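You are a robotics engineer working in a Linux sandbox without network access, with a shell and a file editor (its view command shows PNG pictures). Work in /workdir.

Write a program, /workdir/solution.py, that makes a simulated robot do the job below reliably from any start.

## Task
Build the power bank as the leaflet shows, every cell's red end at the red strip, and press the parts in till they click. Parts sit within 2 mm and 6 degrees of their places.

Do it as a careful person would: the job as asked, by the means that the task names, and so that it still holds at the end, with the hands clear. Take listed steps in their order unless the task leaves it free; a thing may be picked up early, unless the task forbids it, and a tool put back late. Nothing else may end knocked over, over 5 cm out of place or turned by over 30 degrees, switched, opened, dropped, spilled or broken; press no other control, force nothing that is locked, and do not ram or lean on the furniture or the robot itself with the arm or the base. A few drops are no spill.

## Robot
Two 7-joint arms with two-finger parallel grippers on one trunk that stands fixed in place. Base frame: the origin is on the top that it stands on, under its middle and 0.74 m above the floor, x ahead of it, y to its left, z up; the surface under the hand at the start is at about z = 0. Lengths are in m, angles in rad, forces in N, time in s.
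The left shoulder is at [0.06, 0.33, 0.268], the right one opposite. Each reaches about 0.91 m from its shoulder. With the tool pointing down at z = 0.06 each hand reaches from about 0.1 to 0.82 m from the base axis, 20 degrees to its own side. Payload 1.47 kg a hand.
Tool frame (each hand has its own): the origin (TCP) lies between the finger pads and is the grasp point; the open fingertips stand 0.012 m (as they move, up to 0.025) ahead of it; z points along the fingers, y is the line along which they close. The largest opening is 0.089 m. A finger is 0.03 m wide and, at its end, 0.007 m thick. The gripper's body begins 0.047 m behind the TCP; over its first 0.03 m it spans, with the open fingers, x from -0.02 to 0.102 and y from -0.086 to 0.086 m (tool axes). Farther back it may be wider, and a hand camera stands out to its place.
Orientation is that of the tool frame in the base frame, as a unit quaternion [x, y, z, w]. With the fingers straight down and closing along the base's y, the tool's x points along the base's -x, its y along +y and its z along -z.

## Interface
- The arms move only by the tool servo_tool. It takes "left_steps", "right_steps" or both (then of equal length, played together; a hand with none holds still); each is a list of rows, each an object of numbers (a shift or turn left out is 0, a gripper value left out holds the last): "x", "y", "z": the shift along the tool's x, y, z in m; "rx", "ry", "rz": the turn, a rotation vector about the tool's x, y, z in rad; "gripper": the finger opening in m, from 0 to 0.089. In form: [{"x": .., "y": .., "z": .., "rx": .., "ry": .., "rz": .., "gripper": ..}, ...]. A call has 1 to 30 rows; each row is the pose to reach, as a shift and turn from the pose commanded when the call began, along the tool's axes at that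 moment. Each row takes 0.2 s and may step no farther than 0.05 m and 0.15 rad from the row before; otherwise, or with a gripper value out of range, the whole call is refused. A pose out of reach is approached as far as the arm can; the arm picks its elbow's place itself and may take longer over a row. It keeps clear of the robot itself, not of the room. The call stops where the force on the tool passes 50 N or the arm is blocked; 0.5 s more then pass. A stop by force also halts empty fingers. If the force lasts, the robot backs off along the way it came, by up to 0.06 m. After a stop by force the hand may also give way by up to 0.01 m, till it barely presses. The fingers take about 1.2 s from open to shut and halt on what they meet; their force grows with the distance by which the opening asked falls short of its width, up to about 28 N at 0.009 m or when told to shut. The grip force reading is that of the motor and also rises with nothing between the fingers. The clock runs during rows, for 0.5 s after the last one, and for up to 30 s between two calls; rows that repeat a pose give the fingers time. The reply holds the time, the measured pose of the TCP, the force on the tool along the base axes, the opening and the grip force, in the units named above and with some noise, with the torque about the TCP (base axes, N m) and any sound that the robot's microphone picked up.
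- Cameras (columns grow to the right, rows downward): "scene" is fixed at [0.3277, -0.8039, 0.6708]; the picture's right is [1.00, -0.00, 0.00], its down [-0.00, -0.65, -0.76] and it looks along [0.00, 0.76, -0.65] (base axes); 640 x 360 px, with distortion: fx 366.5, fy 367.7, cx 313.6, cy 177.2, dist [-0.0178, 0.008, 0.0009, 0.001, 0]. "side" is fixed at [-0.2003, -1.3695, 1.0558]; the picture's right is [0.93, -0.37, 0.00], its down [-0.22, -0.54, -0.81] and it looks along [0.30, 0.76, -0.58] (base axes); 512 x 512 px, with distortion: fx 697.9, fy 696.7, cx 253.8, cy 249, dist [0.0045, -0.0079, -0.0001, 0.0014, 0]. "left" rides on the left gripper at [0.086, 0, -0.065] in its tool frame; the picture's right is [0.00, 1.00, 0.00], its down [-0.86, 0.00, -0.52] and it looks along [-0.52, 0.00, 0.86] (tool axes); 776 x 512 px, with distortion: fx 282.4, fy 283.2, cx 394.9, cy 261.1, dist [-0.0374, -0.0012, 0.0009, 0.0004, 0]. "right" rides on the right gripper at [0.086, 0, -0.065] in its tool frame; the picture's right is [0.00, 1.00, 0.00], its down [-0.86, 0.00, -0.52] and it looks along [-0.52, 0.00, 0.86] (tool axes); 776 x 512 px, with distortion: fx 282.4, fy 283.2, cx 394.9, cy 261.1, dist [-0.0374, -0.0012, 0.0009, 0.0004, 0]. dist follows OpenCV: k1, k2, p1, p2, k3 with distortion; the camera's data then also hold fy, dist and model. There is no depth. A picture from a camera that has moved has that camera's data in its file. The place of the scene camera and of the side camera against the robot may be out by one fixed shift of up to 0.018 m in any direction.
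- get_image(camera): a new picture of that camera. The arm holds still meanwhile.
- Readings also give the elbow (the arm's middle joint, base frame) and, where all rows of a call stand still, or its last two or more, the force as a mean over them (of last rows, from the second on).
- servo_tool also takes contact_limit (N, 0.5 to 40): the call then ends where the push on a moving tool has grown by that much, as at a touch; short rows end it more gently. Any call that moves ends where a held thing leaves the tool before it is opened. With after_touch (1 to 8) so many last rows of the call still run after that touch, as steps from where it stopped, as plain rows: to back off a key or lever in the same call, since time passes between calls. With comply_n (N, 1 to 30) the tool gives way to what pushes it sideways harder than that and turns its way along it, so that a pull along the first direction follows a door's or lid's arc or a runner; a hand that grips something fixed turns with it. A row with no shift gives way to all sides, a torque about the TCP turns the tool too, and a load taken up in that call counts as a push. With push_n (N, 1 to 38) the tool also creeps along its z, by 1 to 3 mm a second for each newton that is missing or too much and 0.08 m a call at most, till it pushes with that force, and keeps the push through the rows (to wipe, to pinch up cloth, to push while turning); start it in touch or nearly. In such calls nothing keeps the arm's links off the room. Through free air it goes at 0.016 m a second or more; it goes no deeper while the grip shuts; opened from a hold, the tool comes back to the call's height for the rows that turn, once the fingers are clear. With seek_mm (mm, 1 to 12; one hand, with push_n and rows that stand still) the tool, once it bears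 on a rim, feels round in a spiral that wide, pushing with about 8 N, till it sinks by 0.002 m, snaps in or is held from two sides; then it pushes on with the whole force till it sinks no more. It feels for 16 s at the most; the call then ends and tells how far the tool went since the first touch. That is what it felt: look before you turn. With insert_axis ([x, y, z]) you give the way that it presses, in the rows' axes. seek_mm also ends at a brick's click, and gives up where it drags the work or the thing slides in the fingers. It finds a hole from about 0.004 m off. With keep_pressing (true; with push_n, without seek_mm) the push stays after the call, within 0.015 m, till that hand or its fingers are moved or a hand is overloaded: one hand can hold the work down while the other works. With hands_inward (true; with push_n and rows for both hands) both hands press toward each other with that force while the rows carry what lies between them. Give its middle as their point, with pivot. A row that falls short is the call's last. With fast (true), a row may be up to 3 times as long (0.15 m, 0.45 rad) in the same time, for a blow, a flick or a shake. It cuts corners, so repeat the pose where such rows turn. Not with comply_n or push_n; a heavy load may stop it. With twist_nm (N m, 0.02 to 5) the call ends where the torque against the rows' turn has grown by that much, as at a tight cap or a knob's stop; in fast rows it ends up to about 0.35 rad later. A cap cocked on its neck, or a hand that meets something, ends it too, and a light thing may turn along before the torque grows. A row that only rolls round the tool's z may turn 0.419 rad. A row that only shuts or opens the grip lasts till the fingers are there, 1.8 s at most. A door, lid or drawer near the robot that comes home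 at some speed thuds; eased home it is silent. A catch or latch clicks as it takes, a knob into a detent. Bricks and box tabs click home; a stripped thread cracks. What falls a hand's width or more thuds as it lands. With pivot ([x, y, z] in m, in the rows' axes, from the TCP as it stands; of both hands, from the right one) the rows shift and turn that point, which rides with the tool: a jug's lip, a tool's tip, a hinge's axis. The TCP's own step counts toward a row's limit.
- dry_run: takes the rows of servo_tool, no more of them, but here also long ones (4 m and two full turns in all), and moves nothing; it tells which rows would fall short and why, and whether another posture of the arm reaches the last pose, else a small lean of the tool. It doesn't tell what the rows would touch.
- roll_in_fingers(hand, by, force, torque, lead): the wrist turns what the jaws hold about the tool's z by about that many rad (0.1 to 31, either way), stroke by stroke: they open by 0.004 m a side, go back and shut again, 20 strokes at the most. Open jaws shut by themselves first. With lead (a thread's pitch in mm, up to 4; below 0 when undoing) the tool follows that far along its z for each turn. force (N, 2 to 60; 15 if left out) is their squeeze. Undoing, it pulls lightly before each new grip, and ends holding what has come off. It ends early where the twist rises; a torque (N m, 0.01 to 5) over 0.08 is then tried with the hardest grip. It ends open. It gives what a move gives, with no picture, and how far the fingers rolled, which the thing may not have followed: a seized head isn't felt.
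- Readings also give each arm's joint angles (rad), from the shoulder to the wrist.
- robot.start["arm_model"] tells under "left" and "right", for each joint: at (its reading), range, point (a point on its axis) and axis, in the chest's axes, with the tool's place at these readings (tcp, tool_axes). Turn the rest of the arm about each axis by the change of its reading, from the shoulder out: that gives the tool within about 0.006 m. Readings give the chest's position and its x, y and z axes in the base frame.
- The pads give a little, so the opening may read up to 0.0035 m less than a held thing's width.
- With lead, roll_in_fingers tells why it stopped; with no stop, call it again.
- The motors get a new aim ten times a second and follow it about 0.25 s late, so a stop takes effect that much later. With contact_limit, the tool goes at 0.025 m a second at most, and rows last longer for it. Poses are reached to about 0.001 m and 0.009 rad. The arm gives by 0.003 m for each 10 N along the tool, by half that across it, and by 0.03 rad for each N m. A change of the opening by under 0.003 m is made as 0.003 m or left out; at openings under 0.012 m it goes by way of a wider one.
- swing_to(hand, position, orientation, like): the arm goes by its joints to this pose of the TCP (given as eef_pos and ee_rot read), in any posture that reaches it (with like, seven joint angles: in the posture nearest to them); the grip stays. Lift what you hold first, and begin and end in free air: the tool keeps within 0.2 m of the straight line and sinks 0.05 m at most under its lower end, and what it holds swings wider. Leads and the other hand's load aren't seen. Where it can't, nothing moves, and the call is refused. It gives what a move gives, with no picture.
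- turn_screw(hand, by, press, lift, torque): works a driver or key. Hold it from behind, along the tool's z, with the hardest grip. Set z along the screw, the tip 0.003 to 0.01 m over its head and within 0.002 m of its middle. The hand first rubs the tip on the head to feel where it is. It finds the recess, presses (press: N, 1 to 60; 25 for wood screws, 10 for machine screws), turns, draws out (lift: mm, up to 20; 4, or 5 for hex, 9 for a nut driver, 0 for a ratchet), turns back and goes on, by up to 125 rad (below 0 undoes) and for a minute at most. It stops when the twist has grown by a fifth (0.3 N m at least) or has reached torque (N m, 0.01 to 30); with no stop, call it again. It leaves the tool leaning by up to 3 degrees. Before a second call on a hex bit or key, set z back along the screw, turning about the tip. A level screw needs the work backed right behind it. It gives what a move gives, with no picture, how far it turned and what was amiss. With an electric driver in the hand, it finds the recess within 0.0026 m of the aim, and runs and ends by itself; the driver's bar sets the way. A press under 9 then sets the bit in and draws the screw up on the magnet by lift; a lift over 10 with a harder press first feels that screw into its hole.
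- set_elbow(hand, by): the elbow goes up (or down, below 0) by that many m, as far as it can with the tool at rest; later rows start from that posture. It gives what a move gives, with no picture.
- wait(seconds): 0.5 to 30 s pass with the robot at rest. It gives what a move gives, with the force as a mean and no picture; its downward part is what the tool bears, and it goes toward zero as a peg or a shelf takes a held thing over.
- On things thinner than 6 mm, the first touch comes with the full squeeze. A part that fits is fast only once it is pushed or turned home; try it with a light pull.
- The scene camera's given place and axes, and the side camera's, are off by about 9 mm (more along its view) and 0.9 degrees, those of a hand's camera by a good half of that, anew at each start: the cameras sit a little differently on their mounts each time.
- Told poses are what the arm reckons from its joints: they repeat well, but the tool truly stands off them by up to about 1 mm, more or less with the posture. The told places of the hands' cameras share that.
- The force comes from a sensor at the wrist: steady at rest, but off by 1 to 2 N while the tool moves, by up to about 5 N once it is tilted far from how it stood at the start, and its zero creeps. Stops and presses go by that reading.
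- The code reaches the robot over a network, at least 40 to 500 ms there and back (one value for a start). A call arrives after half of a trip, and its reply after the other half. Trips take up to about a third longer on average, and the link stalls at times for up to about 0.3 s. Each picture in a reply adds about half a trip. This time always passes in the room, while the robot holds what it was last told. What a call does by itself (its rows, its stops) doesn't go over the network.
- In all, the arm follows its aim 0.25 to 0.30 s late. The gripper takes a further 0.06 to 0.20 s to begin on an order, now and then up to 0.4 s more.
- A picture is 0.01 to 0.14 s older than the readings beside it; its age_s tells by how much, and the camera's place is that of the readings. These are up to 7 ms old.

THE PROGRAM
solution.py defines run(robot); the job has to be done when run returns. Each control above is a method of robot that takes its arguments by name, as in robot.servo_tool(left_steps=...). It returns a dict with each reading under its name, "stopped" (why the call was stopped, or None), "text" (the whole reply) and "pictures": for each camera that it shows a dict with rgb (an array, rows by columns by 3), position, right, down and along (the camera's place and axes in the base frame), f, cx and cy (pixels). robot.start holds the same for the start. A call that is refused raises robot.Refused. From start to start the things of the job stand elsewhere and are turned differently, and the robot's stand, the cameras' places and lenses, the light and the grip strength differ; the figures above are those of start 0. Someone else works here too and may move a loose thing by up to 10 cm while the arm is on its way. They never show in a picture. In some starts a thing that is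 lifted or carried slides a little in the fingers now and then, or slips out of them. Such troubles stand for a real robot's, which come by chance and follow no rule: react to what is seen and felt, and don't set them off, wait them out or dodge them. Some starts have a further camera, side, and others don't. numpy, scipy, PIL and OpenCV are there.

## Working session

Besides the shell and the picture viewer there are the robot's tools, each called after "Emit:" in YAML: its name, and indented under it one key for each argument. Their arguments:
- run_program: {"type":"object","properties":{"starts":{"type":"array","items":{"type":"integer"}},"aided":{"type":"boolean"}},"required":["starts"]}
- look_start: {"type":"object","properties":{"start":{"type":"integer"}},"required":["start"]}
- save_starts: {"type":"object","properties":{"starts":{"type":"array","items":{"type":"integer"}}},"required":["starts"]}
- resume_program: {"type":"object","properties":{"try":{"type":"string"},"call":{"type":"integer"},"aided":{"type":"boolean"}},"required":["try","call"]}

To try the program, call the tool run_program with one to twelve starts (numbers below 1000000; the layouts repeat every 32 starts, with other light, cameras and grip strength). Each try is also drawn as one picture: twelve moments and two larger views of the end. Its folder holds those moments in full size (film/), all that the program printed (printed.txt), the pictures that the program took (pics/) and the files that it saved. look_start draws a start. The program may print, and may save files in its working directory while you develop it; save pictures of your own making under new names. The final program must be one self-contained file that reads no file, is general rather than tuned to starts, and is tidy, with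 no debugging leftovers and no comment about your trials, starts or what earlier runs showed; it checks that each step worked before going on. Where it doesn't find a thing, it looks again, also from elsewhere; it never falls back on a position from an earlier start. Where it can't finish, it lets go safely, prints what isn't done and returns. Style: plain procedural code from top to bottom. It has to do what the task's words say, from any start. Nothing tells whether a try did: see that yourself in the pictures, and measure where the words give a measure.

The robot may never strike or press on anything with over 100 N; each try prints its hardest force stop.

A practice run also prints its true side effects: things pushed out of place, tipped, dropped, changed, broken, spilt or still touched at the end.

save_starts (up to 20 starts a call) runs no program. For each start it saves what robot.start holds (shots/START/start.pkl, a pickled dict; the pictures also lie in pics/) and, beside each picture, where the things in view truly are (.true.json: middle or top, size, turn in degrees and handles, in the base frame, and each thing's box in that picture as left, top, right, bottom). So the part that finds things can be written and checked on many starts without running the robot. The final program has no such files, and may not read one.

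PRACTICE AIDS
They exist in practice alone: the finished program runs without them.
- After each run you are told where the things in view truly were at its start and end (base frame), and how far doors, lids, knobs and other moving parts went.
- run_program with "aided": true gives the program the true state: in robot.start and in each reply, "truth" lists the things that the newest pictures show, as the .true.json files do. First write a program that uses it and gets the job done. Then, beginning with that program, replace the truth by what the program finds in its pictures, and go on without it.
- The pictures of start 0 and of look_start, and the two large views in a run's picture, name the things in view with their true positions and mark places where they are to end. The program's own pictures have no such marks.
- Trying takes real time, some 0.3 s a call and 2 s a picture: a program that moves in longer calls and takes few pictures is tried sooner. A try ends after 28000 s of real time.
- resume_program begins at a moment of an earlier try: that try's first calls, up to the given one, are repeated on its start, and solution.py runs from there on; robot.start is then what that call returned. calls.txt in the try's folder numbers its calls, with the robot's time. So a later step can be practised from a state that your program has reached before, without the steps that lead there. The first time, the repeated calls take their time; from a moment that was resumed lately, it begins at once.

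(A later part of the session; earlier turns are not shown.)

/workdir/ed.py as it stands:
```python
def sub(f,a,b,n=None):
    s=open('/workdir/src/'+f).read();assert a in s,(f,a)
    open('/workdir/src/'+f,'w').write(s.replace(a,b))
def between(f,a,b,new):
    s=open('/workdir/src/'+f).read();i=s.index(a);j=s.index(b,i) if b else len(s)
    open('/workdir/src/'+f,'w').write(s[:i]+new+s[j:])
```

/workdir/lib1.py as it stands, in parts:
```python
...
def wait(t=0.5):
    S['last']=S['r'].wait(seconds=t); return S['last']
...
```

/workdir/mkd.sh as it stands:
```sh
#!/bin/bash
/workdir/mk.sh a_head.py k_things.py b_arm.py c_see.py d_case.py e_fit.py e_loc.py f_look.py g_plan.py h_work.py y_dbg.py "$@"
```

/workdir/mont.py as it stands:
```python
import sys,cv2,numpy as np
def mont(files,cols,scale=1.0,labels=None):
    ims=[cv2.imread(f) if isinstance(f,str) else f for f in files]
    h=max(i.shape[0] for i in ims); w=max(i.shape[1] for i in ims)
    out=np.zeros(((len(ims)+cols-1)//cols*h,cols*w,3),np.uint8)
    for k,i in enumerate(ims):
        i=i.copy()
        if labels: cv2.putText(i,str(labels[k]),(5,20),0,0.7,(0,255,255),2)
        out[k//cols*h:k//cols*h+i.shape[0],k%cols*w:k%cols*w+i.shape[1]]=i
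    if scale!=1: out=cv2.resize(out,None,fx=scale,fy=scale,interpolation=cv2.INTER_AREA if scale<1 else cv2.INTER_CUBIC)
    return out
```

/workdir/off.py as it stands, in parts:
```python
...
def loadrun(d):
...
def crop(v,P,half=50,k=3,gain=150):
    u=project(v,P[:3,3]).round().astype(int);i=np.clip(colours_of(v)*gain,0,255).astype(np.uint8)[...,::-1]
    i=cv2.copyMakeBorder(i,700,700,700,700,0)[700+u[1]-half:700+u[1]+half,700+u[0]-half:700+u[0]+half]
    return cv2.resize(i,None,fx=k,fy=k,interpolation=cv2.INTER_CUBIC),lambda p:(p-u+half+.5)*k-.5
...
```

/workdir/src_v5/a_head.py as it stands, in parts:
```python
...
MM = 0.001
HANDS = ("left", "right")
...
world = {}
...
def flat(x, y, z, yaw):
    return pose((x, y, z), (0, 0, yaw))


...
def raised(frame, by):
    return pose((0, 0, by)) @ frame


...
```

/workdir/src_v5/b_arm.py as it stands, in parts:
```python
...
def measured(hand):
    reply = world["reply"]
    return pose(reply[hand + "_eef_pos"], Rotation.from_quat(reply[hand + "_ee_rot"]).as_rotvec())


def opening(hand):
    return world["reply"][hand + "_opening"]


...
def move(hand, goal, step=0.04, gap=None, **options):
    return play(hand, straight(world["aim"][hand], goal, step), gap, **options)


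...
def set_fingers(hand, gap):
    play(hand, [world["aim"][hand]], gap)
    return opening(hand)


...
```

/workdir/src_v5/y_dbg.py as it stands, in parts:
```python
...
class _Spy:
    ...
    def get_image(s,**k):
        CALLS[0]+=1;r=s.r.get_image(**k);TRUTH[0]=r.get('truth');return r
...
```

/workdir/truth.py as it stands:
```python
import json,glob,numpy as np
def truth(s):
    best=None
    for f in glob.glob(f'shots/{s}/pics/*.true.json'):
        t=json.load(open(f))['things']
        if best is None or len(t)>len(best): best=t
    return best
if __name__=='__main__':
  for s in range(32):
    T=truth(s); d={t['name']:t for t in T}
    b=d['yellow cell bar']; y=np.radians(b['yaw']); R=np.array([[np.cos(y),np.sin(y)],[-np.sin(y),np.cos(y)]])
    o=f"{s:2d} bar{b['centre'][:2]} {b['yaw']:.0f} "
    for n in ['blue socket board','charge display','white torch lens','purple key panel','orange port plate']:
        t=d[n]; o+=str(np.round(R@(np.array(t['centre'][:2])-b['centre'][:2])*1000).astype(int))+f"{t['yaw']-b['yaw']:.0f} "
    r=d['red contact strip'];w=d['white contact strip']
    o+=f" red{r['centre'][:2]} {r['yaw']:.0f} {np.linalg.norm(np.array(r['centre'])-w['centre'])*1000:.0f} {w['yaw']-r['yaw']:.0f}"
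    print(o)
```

```bash
cd /workdir; grep -n "plan key" -A3 runs/044_start122/notes.txt | cut -c1-170 | head -30; grep -n "plan cell" -A1 runs/045_start152/notes.txt | grep -v "^--" | tail -52 | cut -c1-150 | head -30; ls -d runs/*_start{24,26,56,58,88,90,120,122}; grep -H "r1[0-4][0-9] " runs/03[4-9]_*/notes.txt runs/040*/notes.txt runs/044*/notes.txt -A1 | grep -B1 short | grep plan | cut -c6-170
```

```text
100:plan key call 364 t642 left cost 39.8 w20 room 13.0 gap 32 p0 FETCH z-1.0 [ 182.  -346.3   23. ] r687 tw1.3 lean 0.00 0.00
101:plan key None
102:plan key None
103:plan key None
104-  located key s0.42 [ 323.3 -102.2   33.9] yaw -1 tilt 86 ('true', array([ 181., -349.,   14.]), -100.0, 0) view 72
105-  located key s0.41 [295.5 -98.4  32.7] yaw -85 tilt 90 ('true', array([ 181., -349.,   14.]), -100.0, 0) view 76
106:plan key call 454 t796 right cost 32.3 w4 room 18.2 gap 16 p-1 FETCH z-0.9 [ 180.5 -347.8   23. ] r122 tw1.3 lean -0.39 0.11
107-  close 0.035 [ 180.6 -348.6   21.8] 80 s0.98 true [-0.3 -0.4  1.7] 0 tilt 0;
108:plan key None
109:plan key call 464 t828 right cost 31.1 w4 room 18.2 gap 16 p-1 FETCH z-0.9 [ 180.5 -347.8   23. ] r122 tw1.3 lean -0.39 0.11
110-  close 0.035 [ 180.7 -348.3   22.3] 79 s0.94 true [-0.6 -0.4  1.2] 1 tilt 0;
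111:plan key None
112-  located key s0.41 [ 322.1 -102.9   38.4] yaw -103 tilt 90 ('true', array([ 181., -349.,   14.]), -100.0, 0) view 92
113-  located key s0.36 [291.2  67.9  38.3] yaw -93 tilt 91 ('true', array([ 181., -349.,   14.]), -100.0, 0) view 96
114-  located key s0.41 [ 295.6 -101.9   32.9] yaw -85 tilt 87 ('true', array([ 181., -349.,   14.]), -100.0, 0) view 100
--
116:plan key call 549 t991 right cost 32.1 w4 room 18.2 gap 16 p-1 FETCH z-0.9 [ 182.  -346.3   23. ] r123 tw1.3 lean -0.39 0.11
117-  close 0.035 [ 181.5 -347.8   22.7] 79 s0.88 true [-1.3  0.2  0.8] 1 tilt 0;
118:plan key None
119:plan key call 560 t1027 right cost 30.9 w4 room 18.2 gap 16 p-1 FETCH z-0.9 [ 182.  -346.3   23. ] r123 tw1.3 lean -0.39 0.11
120-  close 0.035 [ 180.8 -348.3   21.9] 80 s0.94 true [-0.6 -0.3  1.6] 0 tilt 0;
121:plan key None
122-  located key s0.38 [361.7 -88.8  45.7] yaw 101 tilt 87 ('true', array([ 181., -349.,   14.]), -100.0, 0) view 120
123-  located key s0.39 [287.6  67.3  14.6] yaw -88 tilt 0 ('true', array([ 181., -349.,   14.]), -100.0, 0) view 124
124-  located key s0.59 [ 182.2 -345.7   16.8] yaw -94 tilt 12 ('true', array([ 181., -349.,   14.]), -100.0, 0) view 128
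--
126:plan key call 619 t1156 right cost 34.3 w4 room -0.3 gap 16 p-1 FETCH z-1.0 [ 182.8 -343.1   21.8] r124 tw1.6 lean -0.49 0.33
127-  still there [ 1. -1.  0.] 0.53
128:plan key call 625 t1184 right cost 31.2 w4 room 0.5 gap 16 p-1 FETCH z-1.0 [ 183.8 -344.1   21.8] r126 tw1.6 lean -0.50 0.33
129-  short [ 0.1  0.5 -0. ] False
216:plan cell call 642 t932 left cost 28.8 w18 room 21.5 gap 30 p1 FETCH z-1.0 [202.  328.5   7.9] r142 tw-0.2 lean 0.03 0.14
217-  close 0.035 [202.8 328.5   9.2] -102 s0.94 ;
218:plan cell call 649 t945 left cost 26.1 w65 room 9.9 gap 77 p1  [202.8 328.5   9.2] r141 tw-1.8 lean -0.39 0.08
219-  close 0.035 [202.3 328.5   7.5] -102 s1.00 ;
220:plan cell call 656 t953 left cost 28.8 w18 room 21.1 gap 30 p1 FETCH z-1.0 [202.3 328.5   7.5] r142 tw-0.2 lean 0.03 0.14
221-  close 0.035 [203.  328.2   9.5] -102 s0.94 ;
222:plan cell call 663 t962 left cost 26.1 w65 room 10.2 gap 77 p1  [203.  328.2   9.5] r141 tw-1.8 lean -0.39 0.08
223-  close 0.035 [202.5 328.5   8.2] -101 s1.00 ;
224:plan cell call 670 t971 left cost 28.8 w18 room 21.6 gap 30 p1 FETCH z-1.0 [202.5 328.5   8.2] r143 tw-0.2 lean 0.03 0.14
225-  close 0.035 [203.1 328.    9.4] -102 s0.94 ;
226:plan cell call 677 t980 left cost 26.1 w65 room 10.0 gap 77 p1  [203.1 328.    9.4] r142 tw-1.8 lean -0.39 0.08
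227-  close 0.035 [202.5 328.6   8.3] -101 s1.00 ;
228:plan cell call 684 t988 left cost 28.8 w18 room 21.6 gap 30 p1 FETCH z-1.0 [202.5 328.6   8.3] r143 tw-0.2 lean 0.03 0.14
229-  close 0.035 [202.9 328.1   9.4] -102 s0.94 ;
230:plan cell call 691 t997 left cost 26.1 w65 room 10.2 gap 77 p1  [202.9 328.1   9.4] r141 tw-1.8 lean -0.39 0.08
231-  close 0.035 [202.5 328.6   8.1] -101 s1.00 ;
232:plan cell call 698 t1006 left cost 28.8 w18 room 21.5 gap 30 p1 FETCH z-1.0 [202.5 328.6   8.1] r143 tw-0.2 lean 0.03 0.14
233-  close 0.035 [202.4 328.3   8.8] -102 s0.94 ;
234:plan cell call 705 t1015 left cost 26.1 w65 room 10.0 gap 77 p1  [202.4 328.3   8.8] r141 tw-1.8 lean -0.39 0.08
235-  close 0.035 [202.3 328.4   7.2] -102 s1.00 ;
236:plan cell call 712 t1023 left cost 28.8 w18 room 20.9 gap 30 p1 FETCH z-1.0 [202.3 328.4   7.2] r142 tw-0.2 lean 0.03 0.14
237-  close 0.035 [203.2 328.3   9.7] -102 s0.94 ;
238:plan cell call 719 t1032 left cost 26.1 w65 room 10.1 gap 77 p1  [203.2 328.3   9.7] r142 tw-1.8 lean -0.39 0.08
239-  close 0.035 [202.6 328.6   8.2] -101 s1.00 ;
240:plan cell call 726 t1041 left cost 28.8 w18 room 21.6 gap 30 p1 FETCH z-1.0 [202.6 328.6   8.2] r143 tw-0.2 lean 0.03 0.14
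241-  close 0.035 [202.7 328.3   9.1] -102 s0.94 ;
242:plan cell call 732 t1049 left cost 26.1 w65 room 10.0 gap 77 p1  [202.7 328.3   9.1] r141 tw-1.8 lean -0.39 0.08
243-  close 0.035 [202.6 328.7   8.2] -101 s1.00 ;
244:plan cell call 739 t1058 left cost 28.8 w18 room 21.6 gap 30 p1 FETCH z-1.0 [202.6 328.7   8.2] r143 tw-0.2 lean 0.03 0.14
245-  close 0.035 [202.9 328.3   9.4] -102 s0.94 ;
runs/016_start24
runs/018_start26
runs/019_start24
runs/032_start24
runs/032_start26
runs/033_start24
runs/034_start24
runs/034_start26
runs/035_start24
runs/038_start56
runs/039_start88
runs/044_start120
runs/044_start122
037_start34/notes.txt:plan cell call 573 t882 left cost 23.0 w65 p-1  [201.8 391.3   8.7] r145 tw-2.8 lean -0.13 0.38
037_start35/notes.txt:plan cell call 645 t1058 left cost 29.1 w18 p-1 FETCH z-0.9 [132.3 221.7   7.8] r130 tw2.7 lean 0.16 0.37
037_start37/notes.txt:plan plate call 214 t333 right cost 21.1 w3 p1  [ 203.5 -298.6   21.8] r147 tw-0.4 lean 0.06 0.13
037_start37/notes.txt:plan cell call 543 t841 left cost 29.1 w18 p1 FETCH z-1.0 [  2.8 428.    9.2] r113 tw-1.3 lean 0.07 0.30
037_start38/notes.txt:plan cell call 497 t794 left cost 27.4 w18 p-1 FETCH z-1.0 [197.7 295.4  10.4] r142 tw0.2 lean -0.03 0.14
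037_start38/notes.txt:plan cell call 560 t925 left cost 28.3 w18 p1 FETCH z-1.0 [127.  461.7   9.3] r148 tw-2.9 lean -0.06 0.27
037_start38/notes.txt:plan cell call 627 t1059 left cost 29.8 w18 p1 FETCH z-0.9 [141.6 413.9   8.1] r138 tw-2.9 lean -0.10 0.39
037_start42/notes.txt:plan cell call 525 t763 left cost 21.3 w65 p1  [ 49.4 473.2   8.1] r143 tw-0.2 lean 0.03 0.14
037_start44/notes.txt:plan cell call 631 t1017 left cost 28.4 w18 p1 FETCH z-0.9 [166.1 423.3   7.7] r141 tw-2.9 lean -0.08 0.39
037_start45/notes.txt:plan cell call 539 t802 left cost 22.7 w65 p-1  [ 64.4 215.3   8.4] r119 tw0.0 lean -0.01 0.28
038_start50/notes.txt:plan board call 179 t288 right cost 29.0 w28 p1 FETCH z-1.0 [ 181.1 -324.3   22.6] r121 tw0.0 lean -0.00 0.28
038_start50/notes.txt:plan display call 234 t353 right cost 28.4 w28 p1 FETCH z-0.9 [ 186.4 -380.    18.5] r138 tw-1.1 lean 0.35 0.20
039_start68/notes.txt:plan cell call 594 t946 left cost 27.4 w18 room 1023.0 gap 30 p1 FETCH z-1.0 [200.5 348.4  10.7] r142 tw-0.2 lean 0.03 0.14
039_start71/notes.txt:plan cell call 490 t861 left cost 21.8 w65 room 1071.9 gap 77 p-1  [210.1 324.9   7.8] r149 tw1.1 lean -0.25 0.12
039_start85/notes.txt:plan cell call 747 t1323 left cost 27.8 w65 room 1012.2 gap 77 p-1 FETCH z-1.0 [178.2 264.4   7.8] r133 tw0.5 lean -0.12 0.25
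040_start100/notes.txt:plan cell call 703 t1207 left cost 27.4 w18 room 1022.0 gap 30 p1 FETCH z-1.0 [200.1 350.    9.7] r142 tw-0.2 lean 0.03 0.14
040_start103/notes.txt:plan cell call 503 t805 left cost 21.8 w65 room 1072.9 gap 77 p-1  [210.2 326.4   8.7] r149 tw1.1 lean -0.25 0.12
040_start114/notes.txt:plan board call 150 t256 right cost 28.8 w28 room 18.5 gap 40 p1 FETCH z-1.0 [ 182.4 -323.8   22.3] r123 tw0.0 lean -0.00 0.28
040_start114/notes.txt:plan display call 213 t339 right cost 28.6 w28 room 16.6 gap 40 p1 FETCH z-1.0 [ 186.3 -378.9   17.5] r137 tw-1.1 lean 0.25 0.13
040_start114/notes.txt:plan display call 309 t526 right cost 9.0 w28 room 2.1 gap 40 p1 FETCH z-1.0 [ 188.5 -393.    15.7] r145 tw2.2 lean 0.22 0.17
040_start115/notes.txt:plan cell call 462 t775 left cost 21.6 w65 room 3.9 gap 77 p-1  [172.5 413.2   8.1] r146 tw-0.0 lean 0.00 0.14
040_start115/notes.txt:plan cell call 545 t921 left cost 29.8 w18 room 1073.9 gap 30 p-1 FETCH z-1.0 [164.1 347.1   6.6] r123 tw0.5 lean -0.14 0.24
040_start117/notes.txt:plan cell call 554 t1003 left cost 27.8 w65 room 1011.5 gap 77 p-1 FETCH z-1.0 [177.  263.2   7.9] r133 tw0.5 lean -0.12 0.25
040_start119/notes.txt:plan cell call 544 t883 right cost 22.7 w65 room 89.3 gap 77 p1  [  45.3 -187.3    8.4] r141 tw-2.4 lean -0.27 0.30
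040_start96/notes.txt:plan cell call 563 t877 left cost 27.5 w18 room 1053.6 gap 30 p-1 FETCH z-1.0 [172.3 413.6   9.5] r140 tw0.1 lean -0.01 0.14
044_start120/notes.txt:plan cell call 1178 t2181 left cost 27.3 w18 room 22.6 gap 30 p1 FETCH z-1.0 [202.6 329.4   9.2] r143 tw-0.2 lean 0.03 0.14
044_start120/notes.txt:plan cell call 1250 t2319 left cost 27.8 w18 room 54.0 gap 30 p1 FETCH z-1.0 [118.1 443.5   7.8] r127 tw-1.4 lean -0.05 0.27
044_start121/notes.txt:plan cell call 1181 t1967 left cost 28.2 w18 room 911.9 gap 30 p-1 FETCH z-1.0 [117.6 221.6  11.4] r122 tw1.2 lean 0.11 0.26
044_start122/notes.txt:plan plate call 305 t556 right cost 22.4 w3 room 28.4 gap 15 p1  [ 178.3 -402.5   21.6] r139 tw-2.8 lean -0.14 0.38
044_start122/notes.txt:plan lens call 338 t603 right cost 24.0 w4 room 19.9 gap 16 p1  [ 190.6 -297.6   22.5] r135 tw-2.1 lean -0.36 0.19
044_start122/notes.txt:plan key call 625 t1184 right cost 31.2 w4 room 0.5 gap 16 p-1 FETCH z-1.0 [ 183.8 -344.1   21.8] r126 tw1.6 lean -0.50 0.33
044_start122/notes.txt:plan key call 890 t1752 right cost 31.9 w4 room 0.1 gap 16 p-1 FETCH z-1.0 [ 181.7 -351.    23.3] r128 tw1.3 lean 0.41 0.32
044_start126/notes.txt:plan board call 268 t454 right cost 28.2 w28 room 19.7 gap 40 p1 FETCH z-1.0 [ 203.  -329.8   22.2] r143 tw-0.1 lean 0.01 0.14
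044_start126/notes.txt:plan display call 360 t623 right cost 27.1 w18 room 14.4 gap 30 p-1 FETCH z-1.0 [ 196.6 -384.9   17.2] r147 tw0.3 lean -0.04 0.13
044_start126/notes.txt:plan cell call 765 t1247 left cost 27.8 w18 room 20.4 gap 30 p-1 FETCH z-1.0 [162.7 252.5   7.5] r128 tw1.3 lean 0.08 0.27
044_start126/notes.txt:plan cell call 823 t1348 left cost 28.2 w65 room 1042.8 gap 77 p-1 FETCH z-1.0 [184.2 303.3   6.9] r125 tw0.6 lean -0.15 0.24
044_start127/notes.txt:plan cell call 674 t1160 left cost 29.1 w65 room 1034.0 gap 77 p-1 FETCH z-1.0 [174.5 317.8   7.9] r113 tw0.3 lean -0.09 0.26ls: cannot access 'runs/*_start58': No such file or directory
ls: cannot access 'runs/*_start90': No such file or directory
```

View /workdir/runs/045_start155/film.png

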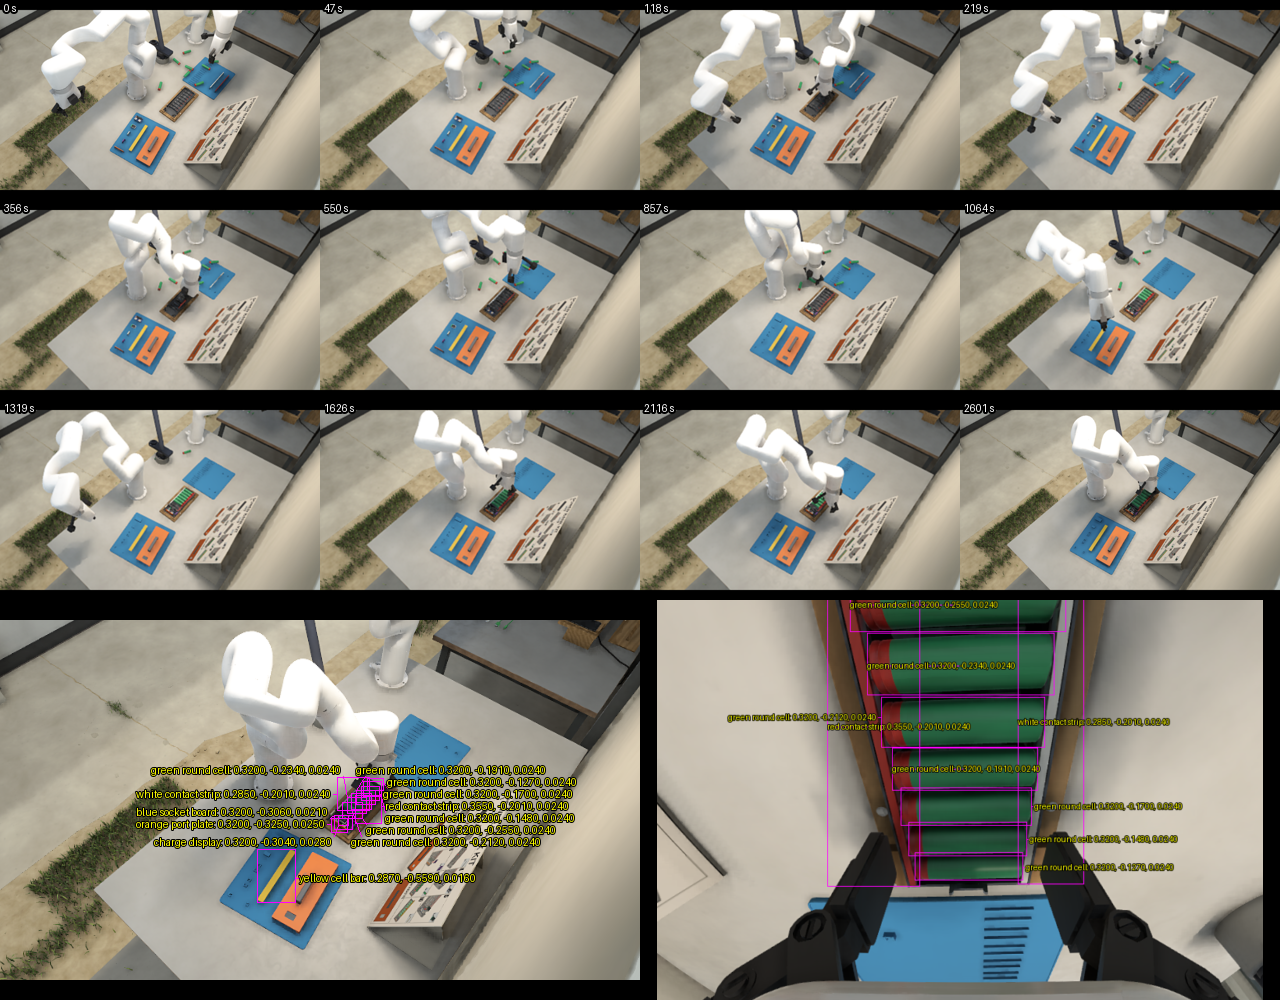

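```bash
cd /workdir; python3 - <<'E'
import glob,re,numpy as np,collections
R=collections.defaultdict(lambda:[0,0,0])
for f in glob.glob('runs/04[0-5]_*/notes.txt')+glob.glob('runs/039_*/notes.txt'):
    L=open(f).read().split('\n')
    for a,b in zip(L,L[1:]):
        m=re.search(r' p(-?\d) .*r(\d+) tw(-?[\d.]+) lean (-?[\d.]+) (-?[\d.]+)',a)
        if m and a.startswith('plan') and (b.startswith('  short') or b.startswith('  no reach')):
            r,tw,la,li=map(float,m.groups()[1:]);s=165-150*li+30*max(-np.cos(tw),0)-r
            if s>-30 : R[int(s//5*5)][0 if 'short' in b else 2 if 'seat' in b else 1]+=1
for k in sorted(R): print(k,R[k])
E
grep -n "no reach" -B1 runs/045_start152/notes.txt | grep -v "^--" | cut -c1-140 | paste - - | head -16; grep -n "plan cell None" -A400 runs/045_start155/notes.txt | cut -c1-150 | head -50
```

```text
-30 [13, 0, 0]
-25 [9, 0, 0]
-20 [8, 0, 0]
-15 [13, 1, 0]
-10 [20, 2, 0]
-5 [18, 4, 0]
0 [24, 6, 0]
5 [10, 3, 0]
10 [3, 10, 0]
15 [3, 11, 0]
20 [1, 15, 0]
25 [2, 26, 0]
30 [0, 4, 0]
40 [0, 19, 0]
45 [0, 4, 0]
55 [0, 1, 0]
150-plan cell call 489 t672 left cost 22.7 w65 room 10.6 gap 77 p-1  [202.4 329.2   9.1] r142 tw1.4 lean 0.00 0.00	151:  no reach 
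152-plan cell call 490 t672 left cost 23.0 w65 room 10.1 gap 77 p-1  [202.4 329.2   9.1] r142 tw1.4 lean -0.14 0.03	153:  no reach 
156-plan cell call 497 t677 left cost 23.3 w65 room 10.0 gap 77 p-1  [201.9 328.2   8.5] r142 tw1.4 lean -0.27 0.06	157:  no reach 
160-plan cell call 505 t683 left cost 23.8 w65 room 11.3 gap 77 p-1  [201.9 329.    8.3] r142 tw1.4 lean 0.14 -0.02	161:  no reach 
162-plan cell call 506 t683 left cost 24.7 w65 room 11.8 gap 77 p-1  [201.9 329.    8.3] r142 tw1.4 lean 0.28 -0.04	163:  no reach 
166-plan cell call 518 t713 left cost 24.2 w65 room 12.2 gap 77 p1  [202.3 328.5   8.5] r141 tw1.4 lean 0.14 -0.02	167:  no reach 
170-plan cell call 525 t722 left cost 23.3 w65 room 10.3 gap 77 p1  [202.2 328.9   8.3] r142 tw-1.8 lean 0.00 0.00	171:  no reach 
172-plan cell call 526 t722 left cost 23.6 w65 room 9.8 gap 77 p1  [202.2 328.9   8.3] r142 tw-1.8 lean -0.14 0.03	173:  no reach 
176-plan cell call 534 t728 left cost 23.8 w65 room 9.2 gap 77 p1  [202.5 328.7   8.8] r142 tw-1.8 lean -0.27 0.06	177:  no reach 
180-plan cell call 542 t735 left cost 23.5 w65 room 61.3 gap 77 p1  [117.9 443.7   7.9] r125 tw-2.9 lean -0.08 0.39	181:  no reach 
184-plan cell call 549 t740 left cost 24.3 w65 room 11.0 gap 77 p1  [202.  329.    8.7] r142 tw-1.8 lean 0.14 -0.03	185:  no reach 
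186-plan cell call 550 t740 left cost 25.3 w65 room 11.6 gap 77 p1  [202.  329.    8.7] r142 tw-1.7 lean 0.28 -0.05	187:  no reach 
194-plan cell call 578 t801 left cost 25.1 w65 room 12.8 gap 77 p1  [202.2 328.7   8. ] r141 tw1.5 lean 0.28 -0.03	195:  no reach 
198-plan cell call 587 t812 left cost 25.7 w65 room 64.3 gap 77 p1  [117.7 443.7   7.4] r133 tw-3.0 lean -0.03 0.14	199:  no reach 
200-plan cell call 588 t812 left cost 25.7 w65 room 57.7 gap 77 p1  [117.7 443.7   7.4] r119 tw-2.9 lean -0.06 0.27	201:  no reach 
212-plan cell call 630 t902 left cost 24.3 w65 room 10.5 gap 77 p-1  [201.5 327.5   7.8] r140 tw1.4 lean -0.40 0.07	213:  no reach 
200:plan cell None
201:plan cell None
202:plan cell None
203-  located cell s0.69 [ 320.7 -211.9   36.6] yaw 90 tilt 180 None view 133
204-  close 0 [ 318.8 -212.9   28.9] -90 s0.55 ;
205-plan cell call 766 t1502 right cost 3.0 w65 room 0.4 gap 77 p0  [ 320.7 -211.9   36.6] r286 tw1.1 lean -0.00 -0.00
206-  still there [0. 0. 0.] 0.49
207-plan cell call 769 t1514 right cost 2.6 w65 room 0.4 gap 77 p0  [ 320.7 -211.9   36.6] r286 tw1.1 lean -0.00 -0.00
208-  short [ 0.2 -0.5 -0.3] False
209-  MISSED op 0.0
210-  look round LOST [ 320.7 -211.9   36.6]
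211-  located cell s0.70 [ 320.6 -131.2   38.6] yaw -89 tilt 15 None view 138
212-  located cell s0.71 [ 322.3 -147.    37.1] yaw -90 tilt 1 None view 142
213-  close 0 [ 318.4 -147.9   32.6] -90 s0.51 ;
214-plan cell call 804 t1588 right cost 3.2 w65 room 0.3 gap 77 p0  [ 322.3 -147.    37.1] r320 tw1.0 lean -0.01 -0.01
215-  still there [0. 0. 0.] 0.50
216-plan cell call 807 t1600 right cost 2.8 w65 room 0.3 gap 77 p0  [ 322.3 -147.    37.1] r320 tw1.0 lean -0.01 -0.01
217-  short [-0.4 -0.3  0.1] False
218-!! 813 right stops so far: 1, the hardest at 50 N stopped in row 1 (right hand): the force on the tool passed its limit at 50 N (the readings are 
219-  MISSED op 0.0
220-  look round LOST [ 322.3 -147.    37.1]
221-  located cell s0.72 [ 322.6 -236.9   37. ] yaw -90 tilt 1 None view 147
222-  located cell s0.70 [ 321.1 -151.5   37.7] yaw -87 tilt 13 None view 151
223-  located cell s0.72 [ 322.6 -237.1   37.1] yaw -90 tilt 1 None view 155
224-  close 0 [ 316.7 -237.2   37.9] -90 s0.42 ;
225-plan cell call 855 t1707 right cost 3.2 w65 room 0.3 gap 77 p0  [ 322.6 -237.1   37.1] r279 tw1.2 lean -0.01 -0.01
226-  still there [0. 0. 0.] 0.51
227-plan cell call 858 t1719 right cost 2.7 w65 room 0.3 gap 77 p0  [ 322.6 -237.1   37.1] r279 tw1.2 lean -0.01 -0.01
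228-  drag [68.  -0.4  0. ] touch -13.9
229-  look round LOST [ 322.6 -237.1   37.1]
230-  located cell s0.70 [ 320.8 -146.8   37.7] yaw -92 tilt 2 None view 160
231-  located cell s0.73 [ 322.5 -236.8   37.1] yaw -90 tilt 1 None view 164
232-  located cell s0.70 [ 320.9 -146.6   37.9] yaw -90 tilt 3 None view 168
233-  close 0 [ 320.5 -147.6   31.8] -90 s0.48 ;
234-plan cell call 928 t1858 right cost 3.5 w65 room 0.3 gap 77 p0  [ 320.9 -146.6   37.9] r315 tw1.0 lean -0.02 -0.04
235-  still there [0. 0. 0.] 0.50
236-plan cell call 931 t1870 right cost 3.2 w65 room 0.3 gap 77 p0  [ 320.9 -146.6   37.9] r323 tw0.9 lean -0.02 -0.03
237-  short [ 0.2  0.4 -0.1] False
238-  MISSED op 0.0
239-  look round LOST [ 320.9 -146.6   37.9]
240-  located cell s0.73 [ 322.7 -236.8   37.4] yaw -90 tilt 2 None view 173
241-  located cell s0.65 [ 320.4 -232.9   36.7] yaw -92 tilt 0 None view 177
242-  close 0 [ 318.7 -234.2   27.9] -90 s0.59 ;
243:plan cell None
244:plan cell None
245:plan cell None
246-  located cell s0.63 [ 319.1 -234.6   36.8] yaw -91 tilt 1 None view 189
247-  close 0 [ 319.1 -233.    28.6] -90 s0.56 ;
248-  located cell s0.63 [ 318.5 -234.6   37.6] yaw -90 tilt 5 None view 193
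249-  close 0 [ 318.4 -233.2   30. ] -90 s0.46 ;
```

```bash
cd /workdir; grep -n "call 92" -A14 runs/045_start155/log.txt | cut -c1-150; python3 - <<'E'
from off import *
d='runs/045_start155';V=loadrun(d)
P=flat(.21,-.003,.012,0)
cv2.imwrite('v/m1.png',mont([crop(V[i],P,120,2)[0] for i in (22,25,26,27,28,30)],3,1,['22','25','26','27','28','30']))
E
```

```text
89:plan cell call 92 t195 left cost 1.9 w65 room 2.1 gap 73 p0  [219.9  -3.2  12.7] r373 tw1.1 lean 0.00 0.00
90- mv 95 l t199 at [226.8  -3.3 114.7] miss [-0.  -0.1  0.1  3.2  1.6  0.3] F [0.1 0.3 0. ] op 72.8    q 0.3 -0.2 0.8 2.5 0.2 0.7 1.0
91- mv 96 l t200 at [226.7  -3.5  74.9] miss [-0.2 -0.4  0.3  2.  -2.  -0.2] F [-0.3  0.2  0. ] op 72.8    q 0.3 -0.1 0.8 2.6 0.1 0.6 1.1
92- mv 97 l t204 at [227.1  -3.1  29.9] miss [ 0.2  0.   0.3  0.  -2.  -0.2] F [-0.3  0.1  0.5] op 72.8 {'contact_limit': 4}   q 0.3 0.1 0.8 2.6 -0.2 
93-  short [-0.2  0.   0.3] False
94- mv 98 l t206 at [226.4  -2.9  30. ] miss [-0.5  0.2  0.4  2.  -1.6 -0.1] F [-0.2  0.1 -0.2] op 0.0    q 0.3 0.1 0.8 2.6 -0.2 0.5 1.3
95-  MISSED op 0.0
96- mv 99 l t208 at [226.4  -2.8  29.9] miss [-0.4  0.3  0.2  1.6 -1.3 -0.1] F [-0.2  0.3  0.2] op 72.8    q 0.3 0.1 0.8 2.6 -0.2 0.5 1.3
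97- mv 100 l t210 at [226.1  -3.2  65. ] miss [-0.6 -0.2  0.2  1.3 -1.  -0.1] F [-0.3  0.3 -0.2] op 72.8    q 0.3 -0.0 0.8 2.6 0.0 0.6 1.1
98- mv 101 l t212 at [226.7  -3.2 109.8] miss [ 0.1 -0.1 -0.2 -1.  -2.8 -0.1] F [-0.1  0.3  0. ] op 72.8    q 0.3 -0.2 0.8 2.6 0.2 0.7 1.0
99-  look round LOST [219.9  -3.2  12.7]
100- mv 103 l t219 at [183.    7.4 120. ] miss [ 0.1 -0.1  0.3 -5.7  2.8  2.5] F [0.2 0.1 0. ] op 88.8    q 0.9 -0.3 0.3 2.6 0.1 0.8 -2.3
101- mv 104 l t221 at [181.5   7.4 119.8] miss [ 0.1 -0.5 -0.2 -2.   0.4 -1.4] F [ 0.   0.2 -0.2] op 88.8    q 0.8 -0.3 0.4 2.6 0.1 0.8 -2.4
102- view 27 left cell
103- mv 107 l t226 at [206.2 -40.6 119.8] miss [ 0.2  0.2 -0.2 -2.8  0.6 -1.1] F [-0.3  0.5  0. ] op 88.8    q 0.6 -0.1 0.5 2.5 0.1 0.8 -0.9
--
1007:plan cell call 928 t1858 right cost 3.5 w65 room 0.3 gap 77 p0  [ 320.9 -146.6   37.9] r315 tw1.0 lean -0.02 -0.04
1008- mv 930 r t1870 at [ 317.1 -153.3  139.3] miss [ 0.5  0.4 -0.4 -3.   2.6  2.4] F [ 0.2 -0.3 -0.5] op 76.8   stops so far: 1, the hardest at 50 N 
1009- view 172 right cell
1010-  still there [0. 0. 0.] 0.50
1011-plan cell call 931 t1870 right cost 3.2 w65 room 0.3 gap 77 p0  [ 320.9 -146.6   37.9] r323 tw0.9 lean -0.02 -0.03
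1012- mv 934 r t1873 at [ 317.1 -153.4  139.3] miss [ 0.4  0.2 -0.3 -3.8  0.6  3.3] F [-0.1 -0.1 -0.7] op 76.8   stops so far: 1, the hardest at 50 N 
1013- mv 935 r t1875 at [ 318.3 -139.9  100.3] miss [ 0.  -0.3  0.5 -5.8  2.6  3.8] F [ 0.   0.  -0.5] op 76.8   stops so far: 1, the hardest at 50 N 
1014- mv 936 r t1878 at [ 319.8 -139.8   54.7] miss [-0.4 -0.2 -0.1 -4.4  1.2  3.8] F [ 0.  -0.2 -0.8] op 76.8 {'contact_limit': 4}  stops so far: 1, 
1015-  short [ 0.2  0.4 -0.1] False
1016- mv 937 r t1880 at [ 318.7 -138.9   57.4] miss [-1.4  0.8  2.6 -2.   5.2 -1.1] F [-7.2 -2.2 11.2] op 0.0   stops so far: 1, the hardest at 50 N q
1017-  MISSED op 0.0
1018- mv 938 r t1883 at [ 318.2 -138.9   57. ] miss [-1.6  0.6 -0.4 -0.1  2.8 -3.7] F [-0.2 -0.3 -0.6] op 76.4   stops so far: 1, the hardest at 50 N 
1019- mv 939 r t1885 at [ 318.5 -139.9   90.2] miss [ 1.7 -0.5 -2.1  4.1 -2.  -0.1] F [-0.2 -0.1 -0.8] op 76.4   stops so far: 1, the hardest at 50 N 
1020- mv 940 r t1886 at [ 319.  -139.5  110.2] miss [ 0.5 -0.   0.2  3.3 -1.6 -0. ] F [ 0.1 -0.2 -0.7] op 76.4   stops so far: 1, the hardest at 50 N 
1021-  look round LOST [ 320.9 -146.6   37.9]
```

View /workdir/v/m1.png

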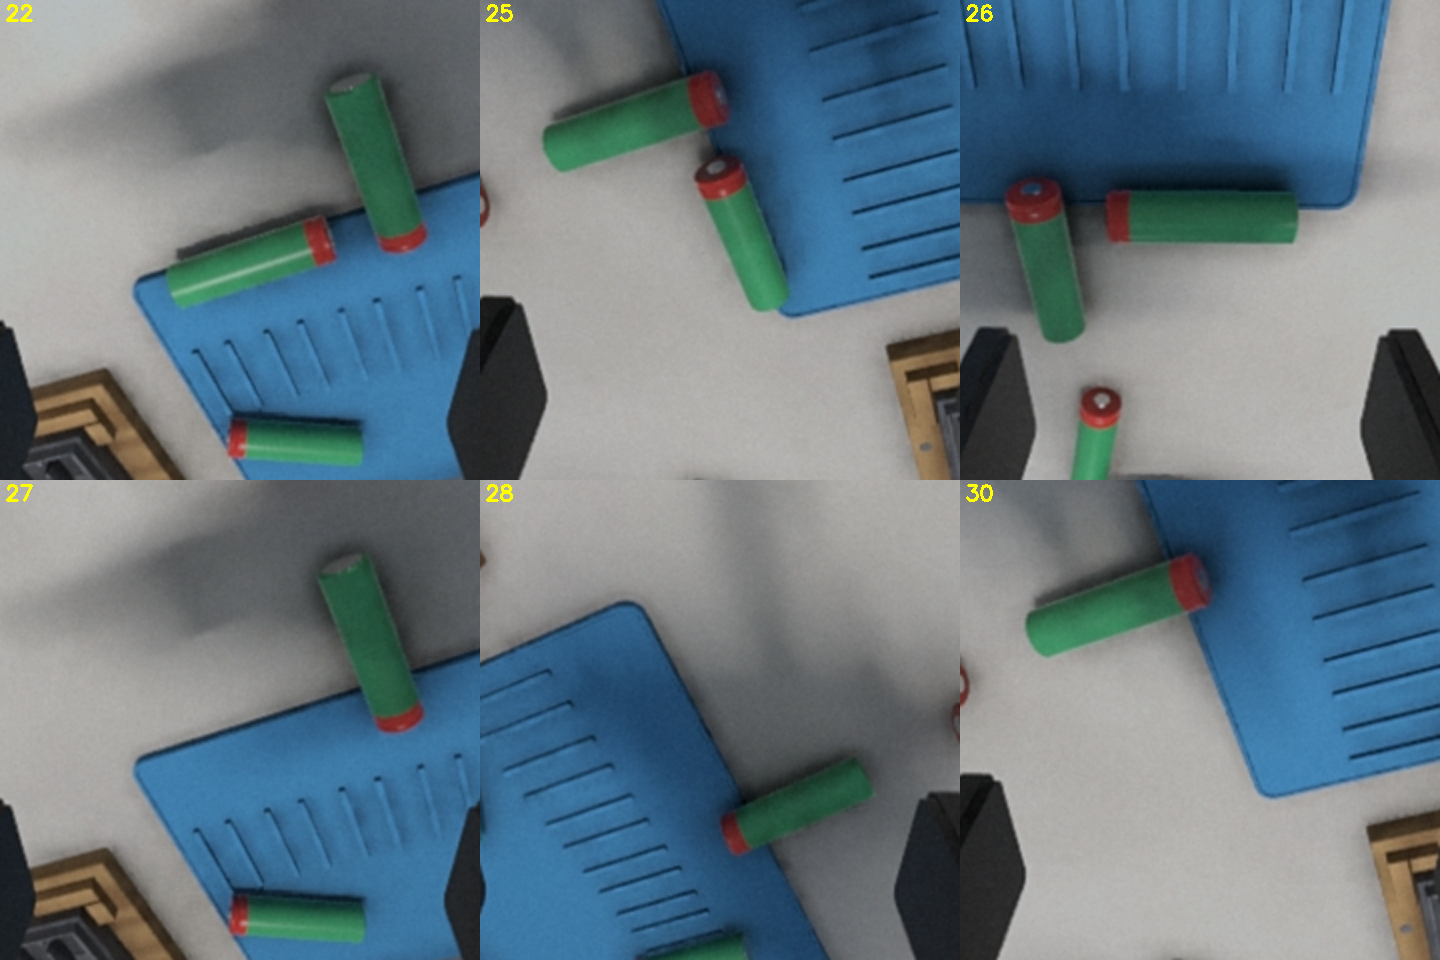

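```bash
cd /workdir; sed -n 90,100p runs/045_start155/calls.txt | cut -c1-150; cat mkres.py | head -30; cat > src/t_x.py <<'E'
def mini(robot):
    world.update({"robot": _Spy(robot), "reply": robot.start, "clicks": 0, "popped": 0, "front": 0.40, "located": None,"mount": {hand: np.zeros(6) for hand in HANDS}})
    world.update({key: {} for key in ("aim", "posture", "parked", "case", "mean case", "sighted", "last hold", "holds", "holders")})
    world.update({key: [] for key in ("loose", "built", "ruled out", "put aside")})
    for hand in HANDS: world["aim"][hand], world["posture"][hand], world["parked"][hand] = measured(hand), 0, False
def cells(tag):
    T=world['robot'].get_image(camera='scene')['truth']
    print(tag,'t%.1f'%world['reply']['clock'],measured('left')[:3,3]*1000,'op %.1f'%(opening('left')*1000),[np.round(np.array(t['centre'])*1000).tolist() for t in T if 'green' in t['name'] and abs(t['centre'][1])<.015])
def run(robot):
    mini(robot);h='left';cells('start');set_fingers(h,.073)
    for z in (100,80,65,55,48,43,38,34,30):
        a=world['aim'][h];move(h,raised(a,z*MM-a[2,3]),.01);cells(z)
    set_fingers(h,0);cells('shut')
E
./mkd.sh t_x.py
```

```text
90 190.8 s dry_run
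91 195.2 s servo_tool
92 195.6 s get_image
93 197.0 s dry_run
94 197.5 s dry_run
95 198.6 s servo_tool
96 200.3 s servo_tool
97 203.6 s servo_tool
98 205.8 s servo_tool
99 208.2 s servo_tool
100 210.1 s servo_tool
from off import *
import base64
# mkres.py run call : state as of the last view at or before that call
d=glob.glob('runs/%s*'%sys.argv[1])[0];call=int(sys.argv[2]);V=loadrun(d);W=[v for v in V if v['call']<=call];v=W[-1]
post={h:0 for h in HANDS}
for l in open(d+'/log.txt'):
    m=re.match(r' swing (\d+) (\w) t\d+ (\[.*?\])',l)
    if m and int(m[1])<=call:
        h='left' if m[2]=='l' else 'right';q=eval(m[3]);post[h]=0 if abs(q[2])<1.2 else int(np.sign(q[2]*-OUTER_SIDE[h]))
S={'mount':{h:[w for w in W if w['hand']==h][-1]['mount'] for h in HANDS},'table colour':world['table colour'],'case':v['case'],'built':v['built'],'loose':v['loose'],'posture':post,
   'parked':{h:h!=v['hand'] for h in HANDS},'front':v['case']['left'][0,3]+.08,'jig':('jig',raised(v['case']['left'],.013))}
for h in HANDS:
    if not S['mount'][h].any(): S['mount'][h]=world['mount'][h]
def plain(x):
    if isinstance(x,np.ndarray): return ('ARR',x.tolist(),str(x.dtype))
    if isinstance(x,dict): return {k:plain(y) for k,y in x.items()}
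    if isinstance(x,(list,tuple)): return type(x)(plain(y) for y in x)
    if isinstance(x,np.generic): return x.item()
    return x
open('src/t_res.py','w').write('''
inf=np.inf
def unplain(x):
    if isinstance(x,tuple) and len(x)==3 and isinstance(x[0],str) and x[0]=='ARR': return np.array(x[1],x[2])
    if isinstance(x,dict): return {k:unplain(y) for k,y in x.items()}
    if isinstance(x,(list,tuple)): return type(x)(unplain(y) for y in x)
    return x
STATE=unplain(%r)
PLAN=unplain(%r)
def resume(robot):
    CALLS[0]=%d
1988 ../solution.py
```

Emit:
resume_program:
  try: "045_start155"
  call: 93
  aided: true

```text
start 155: the program ran to its end; ended at 220 s after 22 calls; force stops 0; side effects: pb cell5 is still touched; picture: runs/046_start155/film.png
truly, at the start (base frame, m): red contact strip middle [0.443, 0.08, 0.013], turned -90.0 degrees; white contact strip middle [0.403, 0.08, 0.013], turned -90.0 degrees; orange port plate middle [0.253, -0.678, 0.014], turned -79.0 degrees; white torch lens middle [0.226, -0.576, 0.014], turned -79.0 degrees; purple key panel middle [0.236, -0.627, 0.014], turned -79.0 degrees; green round cell middle [0.299, 0.207, 0.016], turned 136.0 degrees; green round cell middle [0.094, 0.167, 0.009], turned 154.0 degrees; green round cell middle [0.285, 0.131, 0.014], turned -90.0 degrees; green round cell middle [0.095, 0.044, 0.009], turned -101.0 degrees; green round cell middle [0.199, 0.052, 0.012], turned -87.0 degrees; green round cell middle [0.221, -0.004, 0.013], turned 1.0 degrees; green round cell middle [0.146, -0.2, 0.009], turned -153.0 degrees; green round cell middle [0.329, -0.022, 0.013], turned 153.0 degrees; blue socket board middle [0.206, -0.473, 0.02], turned -79.0 degrees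; charge display middle [0.217, -0.527, 0.014], turned -79.0 degrees; yellow cell bar middle [0.287, -0.559, 0.016], turned -79.0 degrees
truly, at the end (base frame, m): red contact strip middle [0.443, 0.08, 0.013], turned -90.0 degrees; white contact strip middle [0.403, 0.08, 0.013], turned -90.0 degrees; orange port plate middle [0.253, -0.678, 0.014], turned -79.0 degrees; white torch lens middle [0.226, -0.576, 0.014], turned -79.0 degrees; purple key panel middle [0.236, -0.627, 0.014], turned -79.0 degrees; green round cell middle [0.3, 0.206, 0.016], turned 136.0 degrees; green round cell middle [0.094, 0.167, 0.009], turned 154.0 degrees; green round cell middle [0.285, 0.131, 0.014], turned -90.0 degrees; green round cell middle [0.095, 0.044, 0.009], turned -101.0 degrees; green round cell middle [0.199, 0.054, 0.011], turned -88.0 degrees; green round cell middle [0.221, -0.004, 0.013], turned 1.0 degrees; green round cell middle [0.146, -0.2, 0.009], turned -153.0 degrees; green round cell middle [0.327, -0.021, 0.013], turned 153.0 degrees; blue socket board middle [0.206, -0.473, 0.02], turned -79.0 degrees; charge display middle [0.217, -0.527, 0.014], turned -79.0 degrees; yellow cell bar middle [0.287, -0.559, 0.016], turned -79.0 degrees
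start t197.0 [227.   -3.2 114.5] op 72.8 [[221.0, -4.0, 13.0]]
100 t200.2 [227.   -3.3 100.6] op 72.8 [[221.0, -4.0, 13.0]]
80 t202.4 [226.4  -3.9  80.1] op 72.8 [[221.0, -4.0, 13.0]]
65 t204.5 [226.2  -3.7  65.1] op 72.8 [[221.0, -4.0, 13.0]]
55 t206.5 [226.3  -3.4  55.1] op 72.8 [[221.0, -4.0, 13.0]]
48 t208.4 [225.9  -3.7  48.1] op 72.8 [[221.0, -4.0, 13.0]]
43 t210.3 [226.4  -3.8  43.3] op 72.8 [[221.0, -4.0, 13.0]]
38 t212.2 [226.4  -4.2  37.9] op 72.8 [[221.0, -4.0, 13.0]]
34 t214.0 [226.3  -3.9  33.5] op 72.8 [[221.0, -4.0, 13.0]]
30 t215.8 [226.4  -3.9  30.5] op 72.8 [[221.0, -4.0, 13.0]]
shut t218.8 [226.4  -3.7  30.6] op 64.8 [[221.0, -4.0, 13.0]]
```

```bash
cd /workdir; cat > e2.py <<'E'
from ed import *
between('t_x.py','def run(',None,'''def run(robot):
    mini(robot);h='left';cells('start')
    T=world['robot'].get_image(camera='scene')['truth'];print([np.round(np.array(t['centre'])*1000).tolist() for t in T if 'green' in t['name']])
    for k in range(3): world['reply']=robot.wait(seconds=.5);cells(k)
''')
E
python3 e2.py; ./mkd.sh t_x.py
```

```text
1987 ../solution.py
```

Emit:
resume_program:
  try: "045_start155"
  call: 97
  aided: true

```text
start 155: the program ran to its end; ended at 211 s after 8 calls; force stops 0; side effects: pb cell4 is still touched; picture: runs/047_start155/film.png
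truly, at the start (base frame, m): red contact strip middle [0.443, 0.08, 0.013], turned -90.0 degrees; white contact strip middle [0.403, 0.08, 0.013], turned -90.0 degrees; orange port plate middle [0.253, -0.678, 0.014], turned -79.0 degrees; white torch lens middle [0.226, -0.576, 0.014], turned -79.0 degrees; purple key panel middle [0.236, -0.627, 0.014], turned -79.0 degrees; green round cell middle [0.299, 0.207, 0.016], turned 136.0 degrees; green round cell middle [0.094, 0.167, 0.009], turned 154.0 degrees; green round cell middle [0.285, 0.131, 0.014], turned -90.0 degrees; green round cell middle [0.095, 0.044, 0.009], turned -101.0 degrees; green round cell middle [0.199, 0.052, 0.012], turned -87.0 degrees; green round cell middle [0.221, -0.004, 0.013], turned 1.0 degrees; green round cell middle [0.146, -0.2, 0.009], turned -153.0 degrees; green round cell middle [0.329, -0.022, 0.013], turned 153.0 degrees; blue socket board middle [0.206, -0.473, 0.02], turned -79.0 degrees; charge display middle [0.217, -0.527, 0.014], turned -79.0 degrees; yellow cell bar middle [0.287, -0.559, 0.016], turned -79.0 degrees
truly, at the end (base frame, m): red contact strip middle [0.443, 0.08, 0.013], turned -90.0 degrees; white contact strip middle [0.403, 0.08, 0.013], turned -90.0 degrees; orange port plate middle [0.253, -0.678, 0.014], turned -79.0 degrees; white torch lens middle [0.226, -0.576, 0.014], turned -79.0 degrees; purple key panel middle [0.236, -0.627, 0.014], turned -79.0 degrees; green round cell middle [0.3, 0.206, 0.016], turned 136.0 degrees; green round cell middle [0.094, 0.167, 0.009], turned 154.0 degrees; green round cell middle [0.285, 0.131, 0.014], turned -90.0 degrees; green round cell middle [0.095, 0.044, 0.009], turned -101.0 degrees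; green round cell middle [0.199, 0.052, 0.012], turned -87.0 degrees; green round cell middle [-0.034, -0.007, 0.009], turned -179.0 degrees; green round cell middle [0.146, -0.2, 0.009], turned -153.0 degrees; green round cell middle [0.327, -0.021, 0.013], turned 153.0 degrees; blue socket board middle [0.206, -0.473, 0.02], turned -79.0 degrees; charge display middle [0.217, -0.527, 0.014], turned -79.0 degrees; yellow cell bar middle [0.287, -0.559, 0.016], turned -79.0 degrees
start t203.6 [227.1  -2.8  29.9] op 72.8 [[181.0, -4.0, 9.0]]
[[300.0, 206.0, 16.0], [94.0, 167.0, 9.0], [285.0, 131.0, 14.0], [95.0, 44.0, 9.0], [199.0, 52.0, 12.0], [87.0, -5.0, 9.0], [146.0, -200.0, 9.0], [327.0, -21.0, 13.0]]
0 t206.4 [227.1  -2.6  29.8] op 72.8 [[-34.0, -7.0, 9.0]]
1 t208.5 [227.1  -2.6  29.8] op 72.8 [[-34.0, -7.0, 9.0]]
2 t210.6 [227.1  -2.6  29.8] op 72.8 [[-34.0, -7.0, 9.0]]
```

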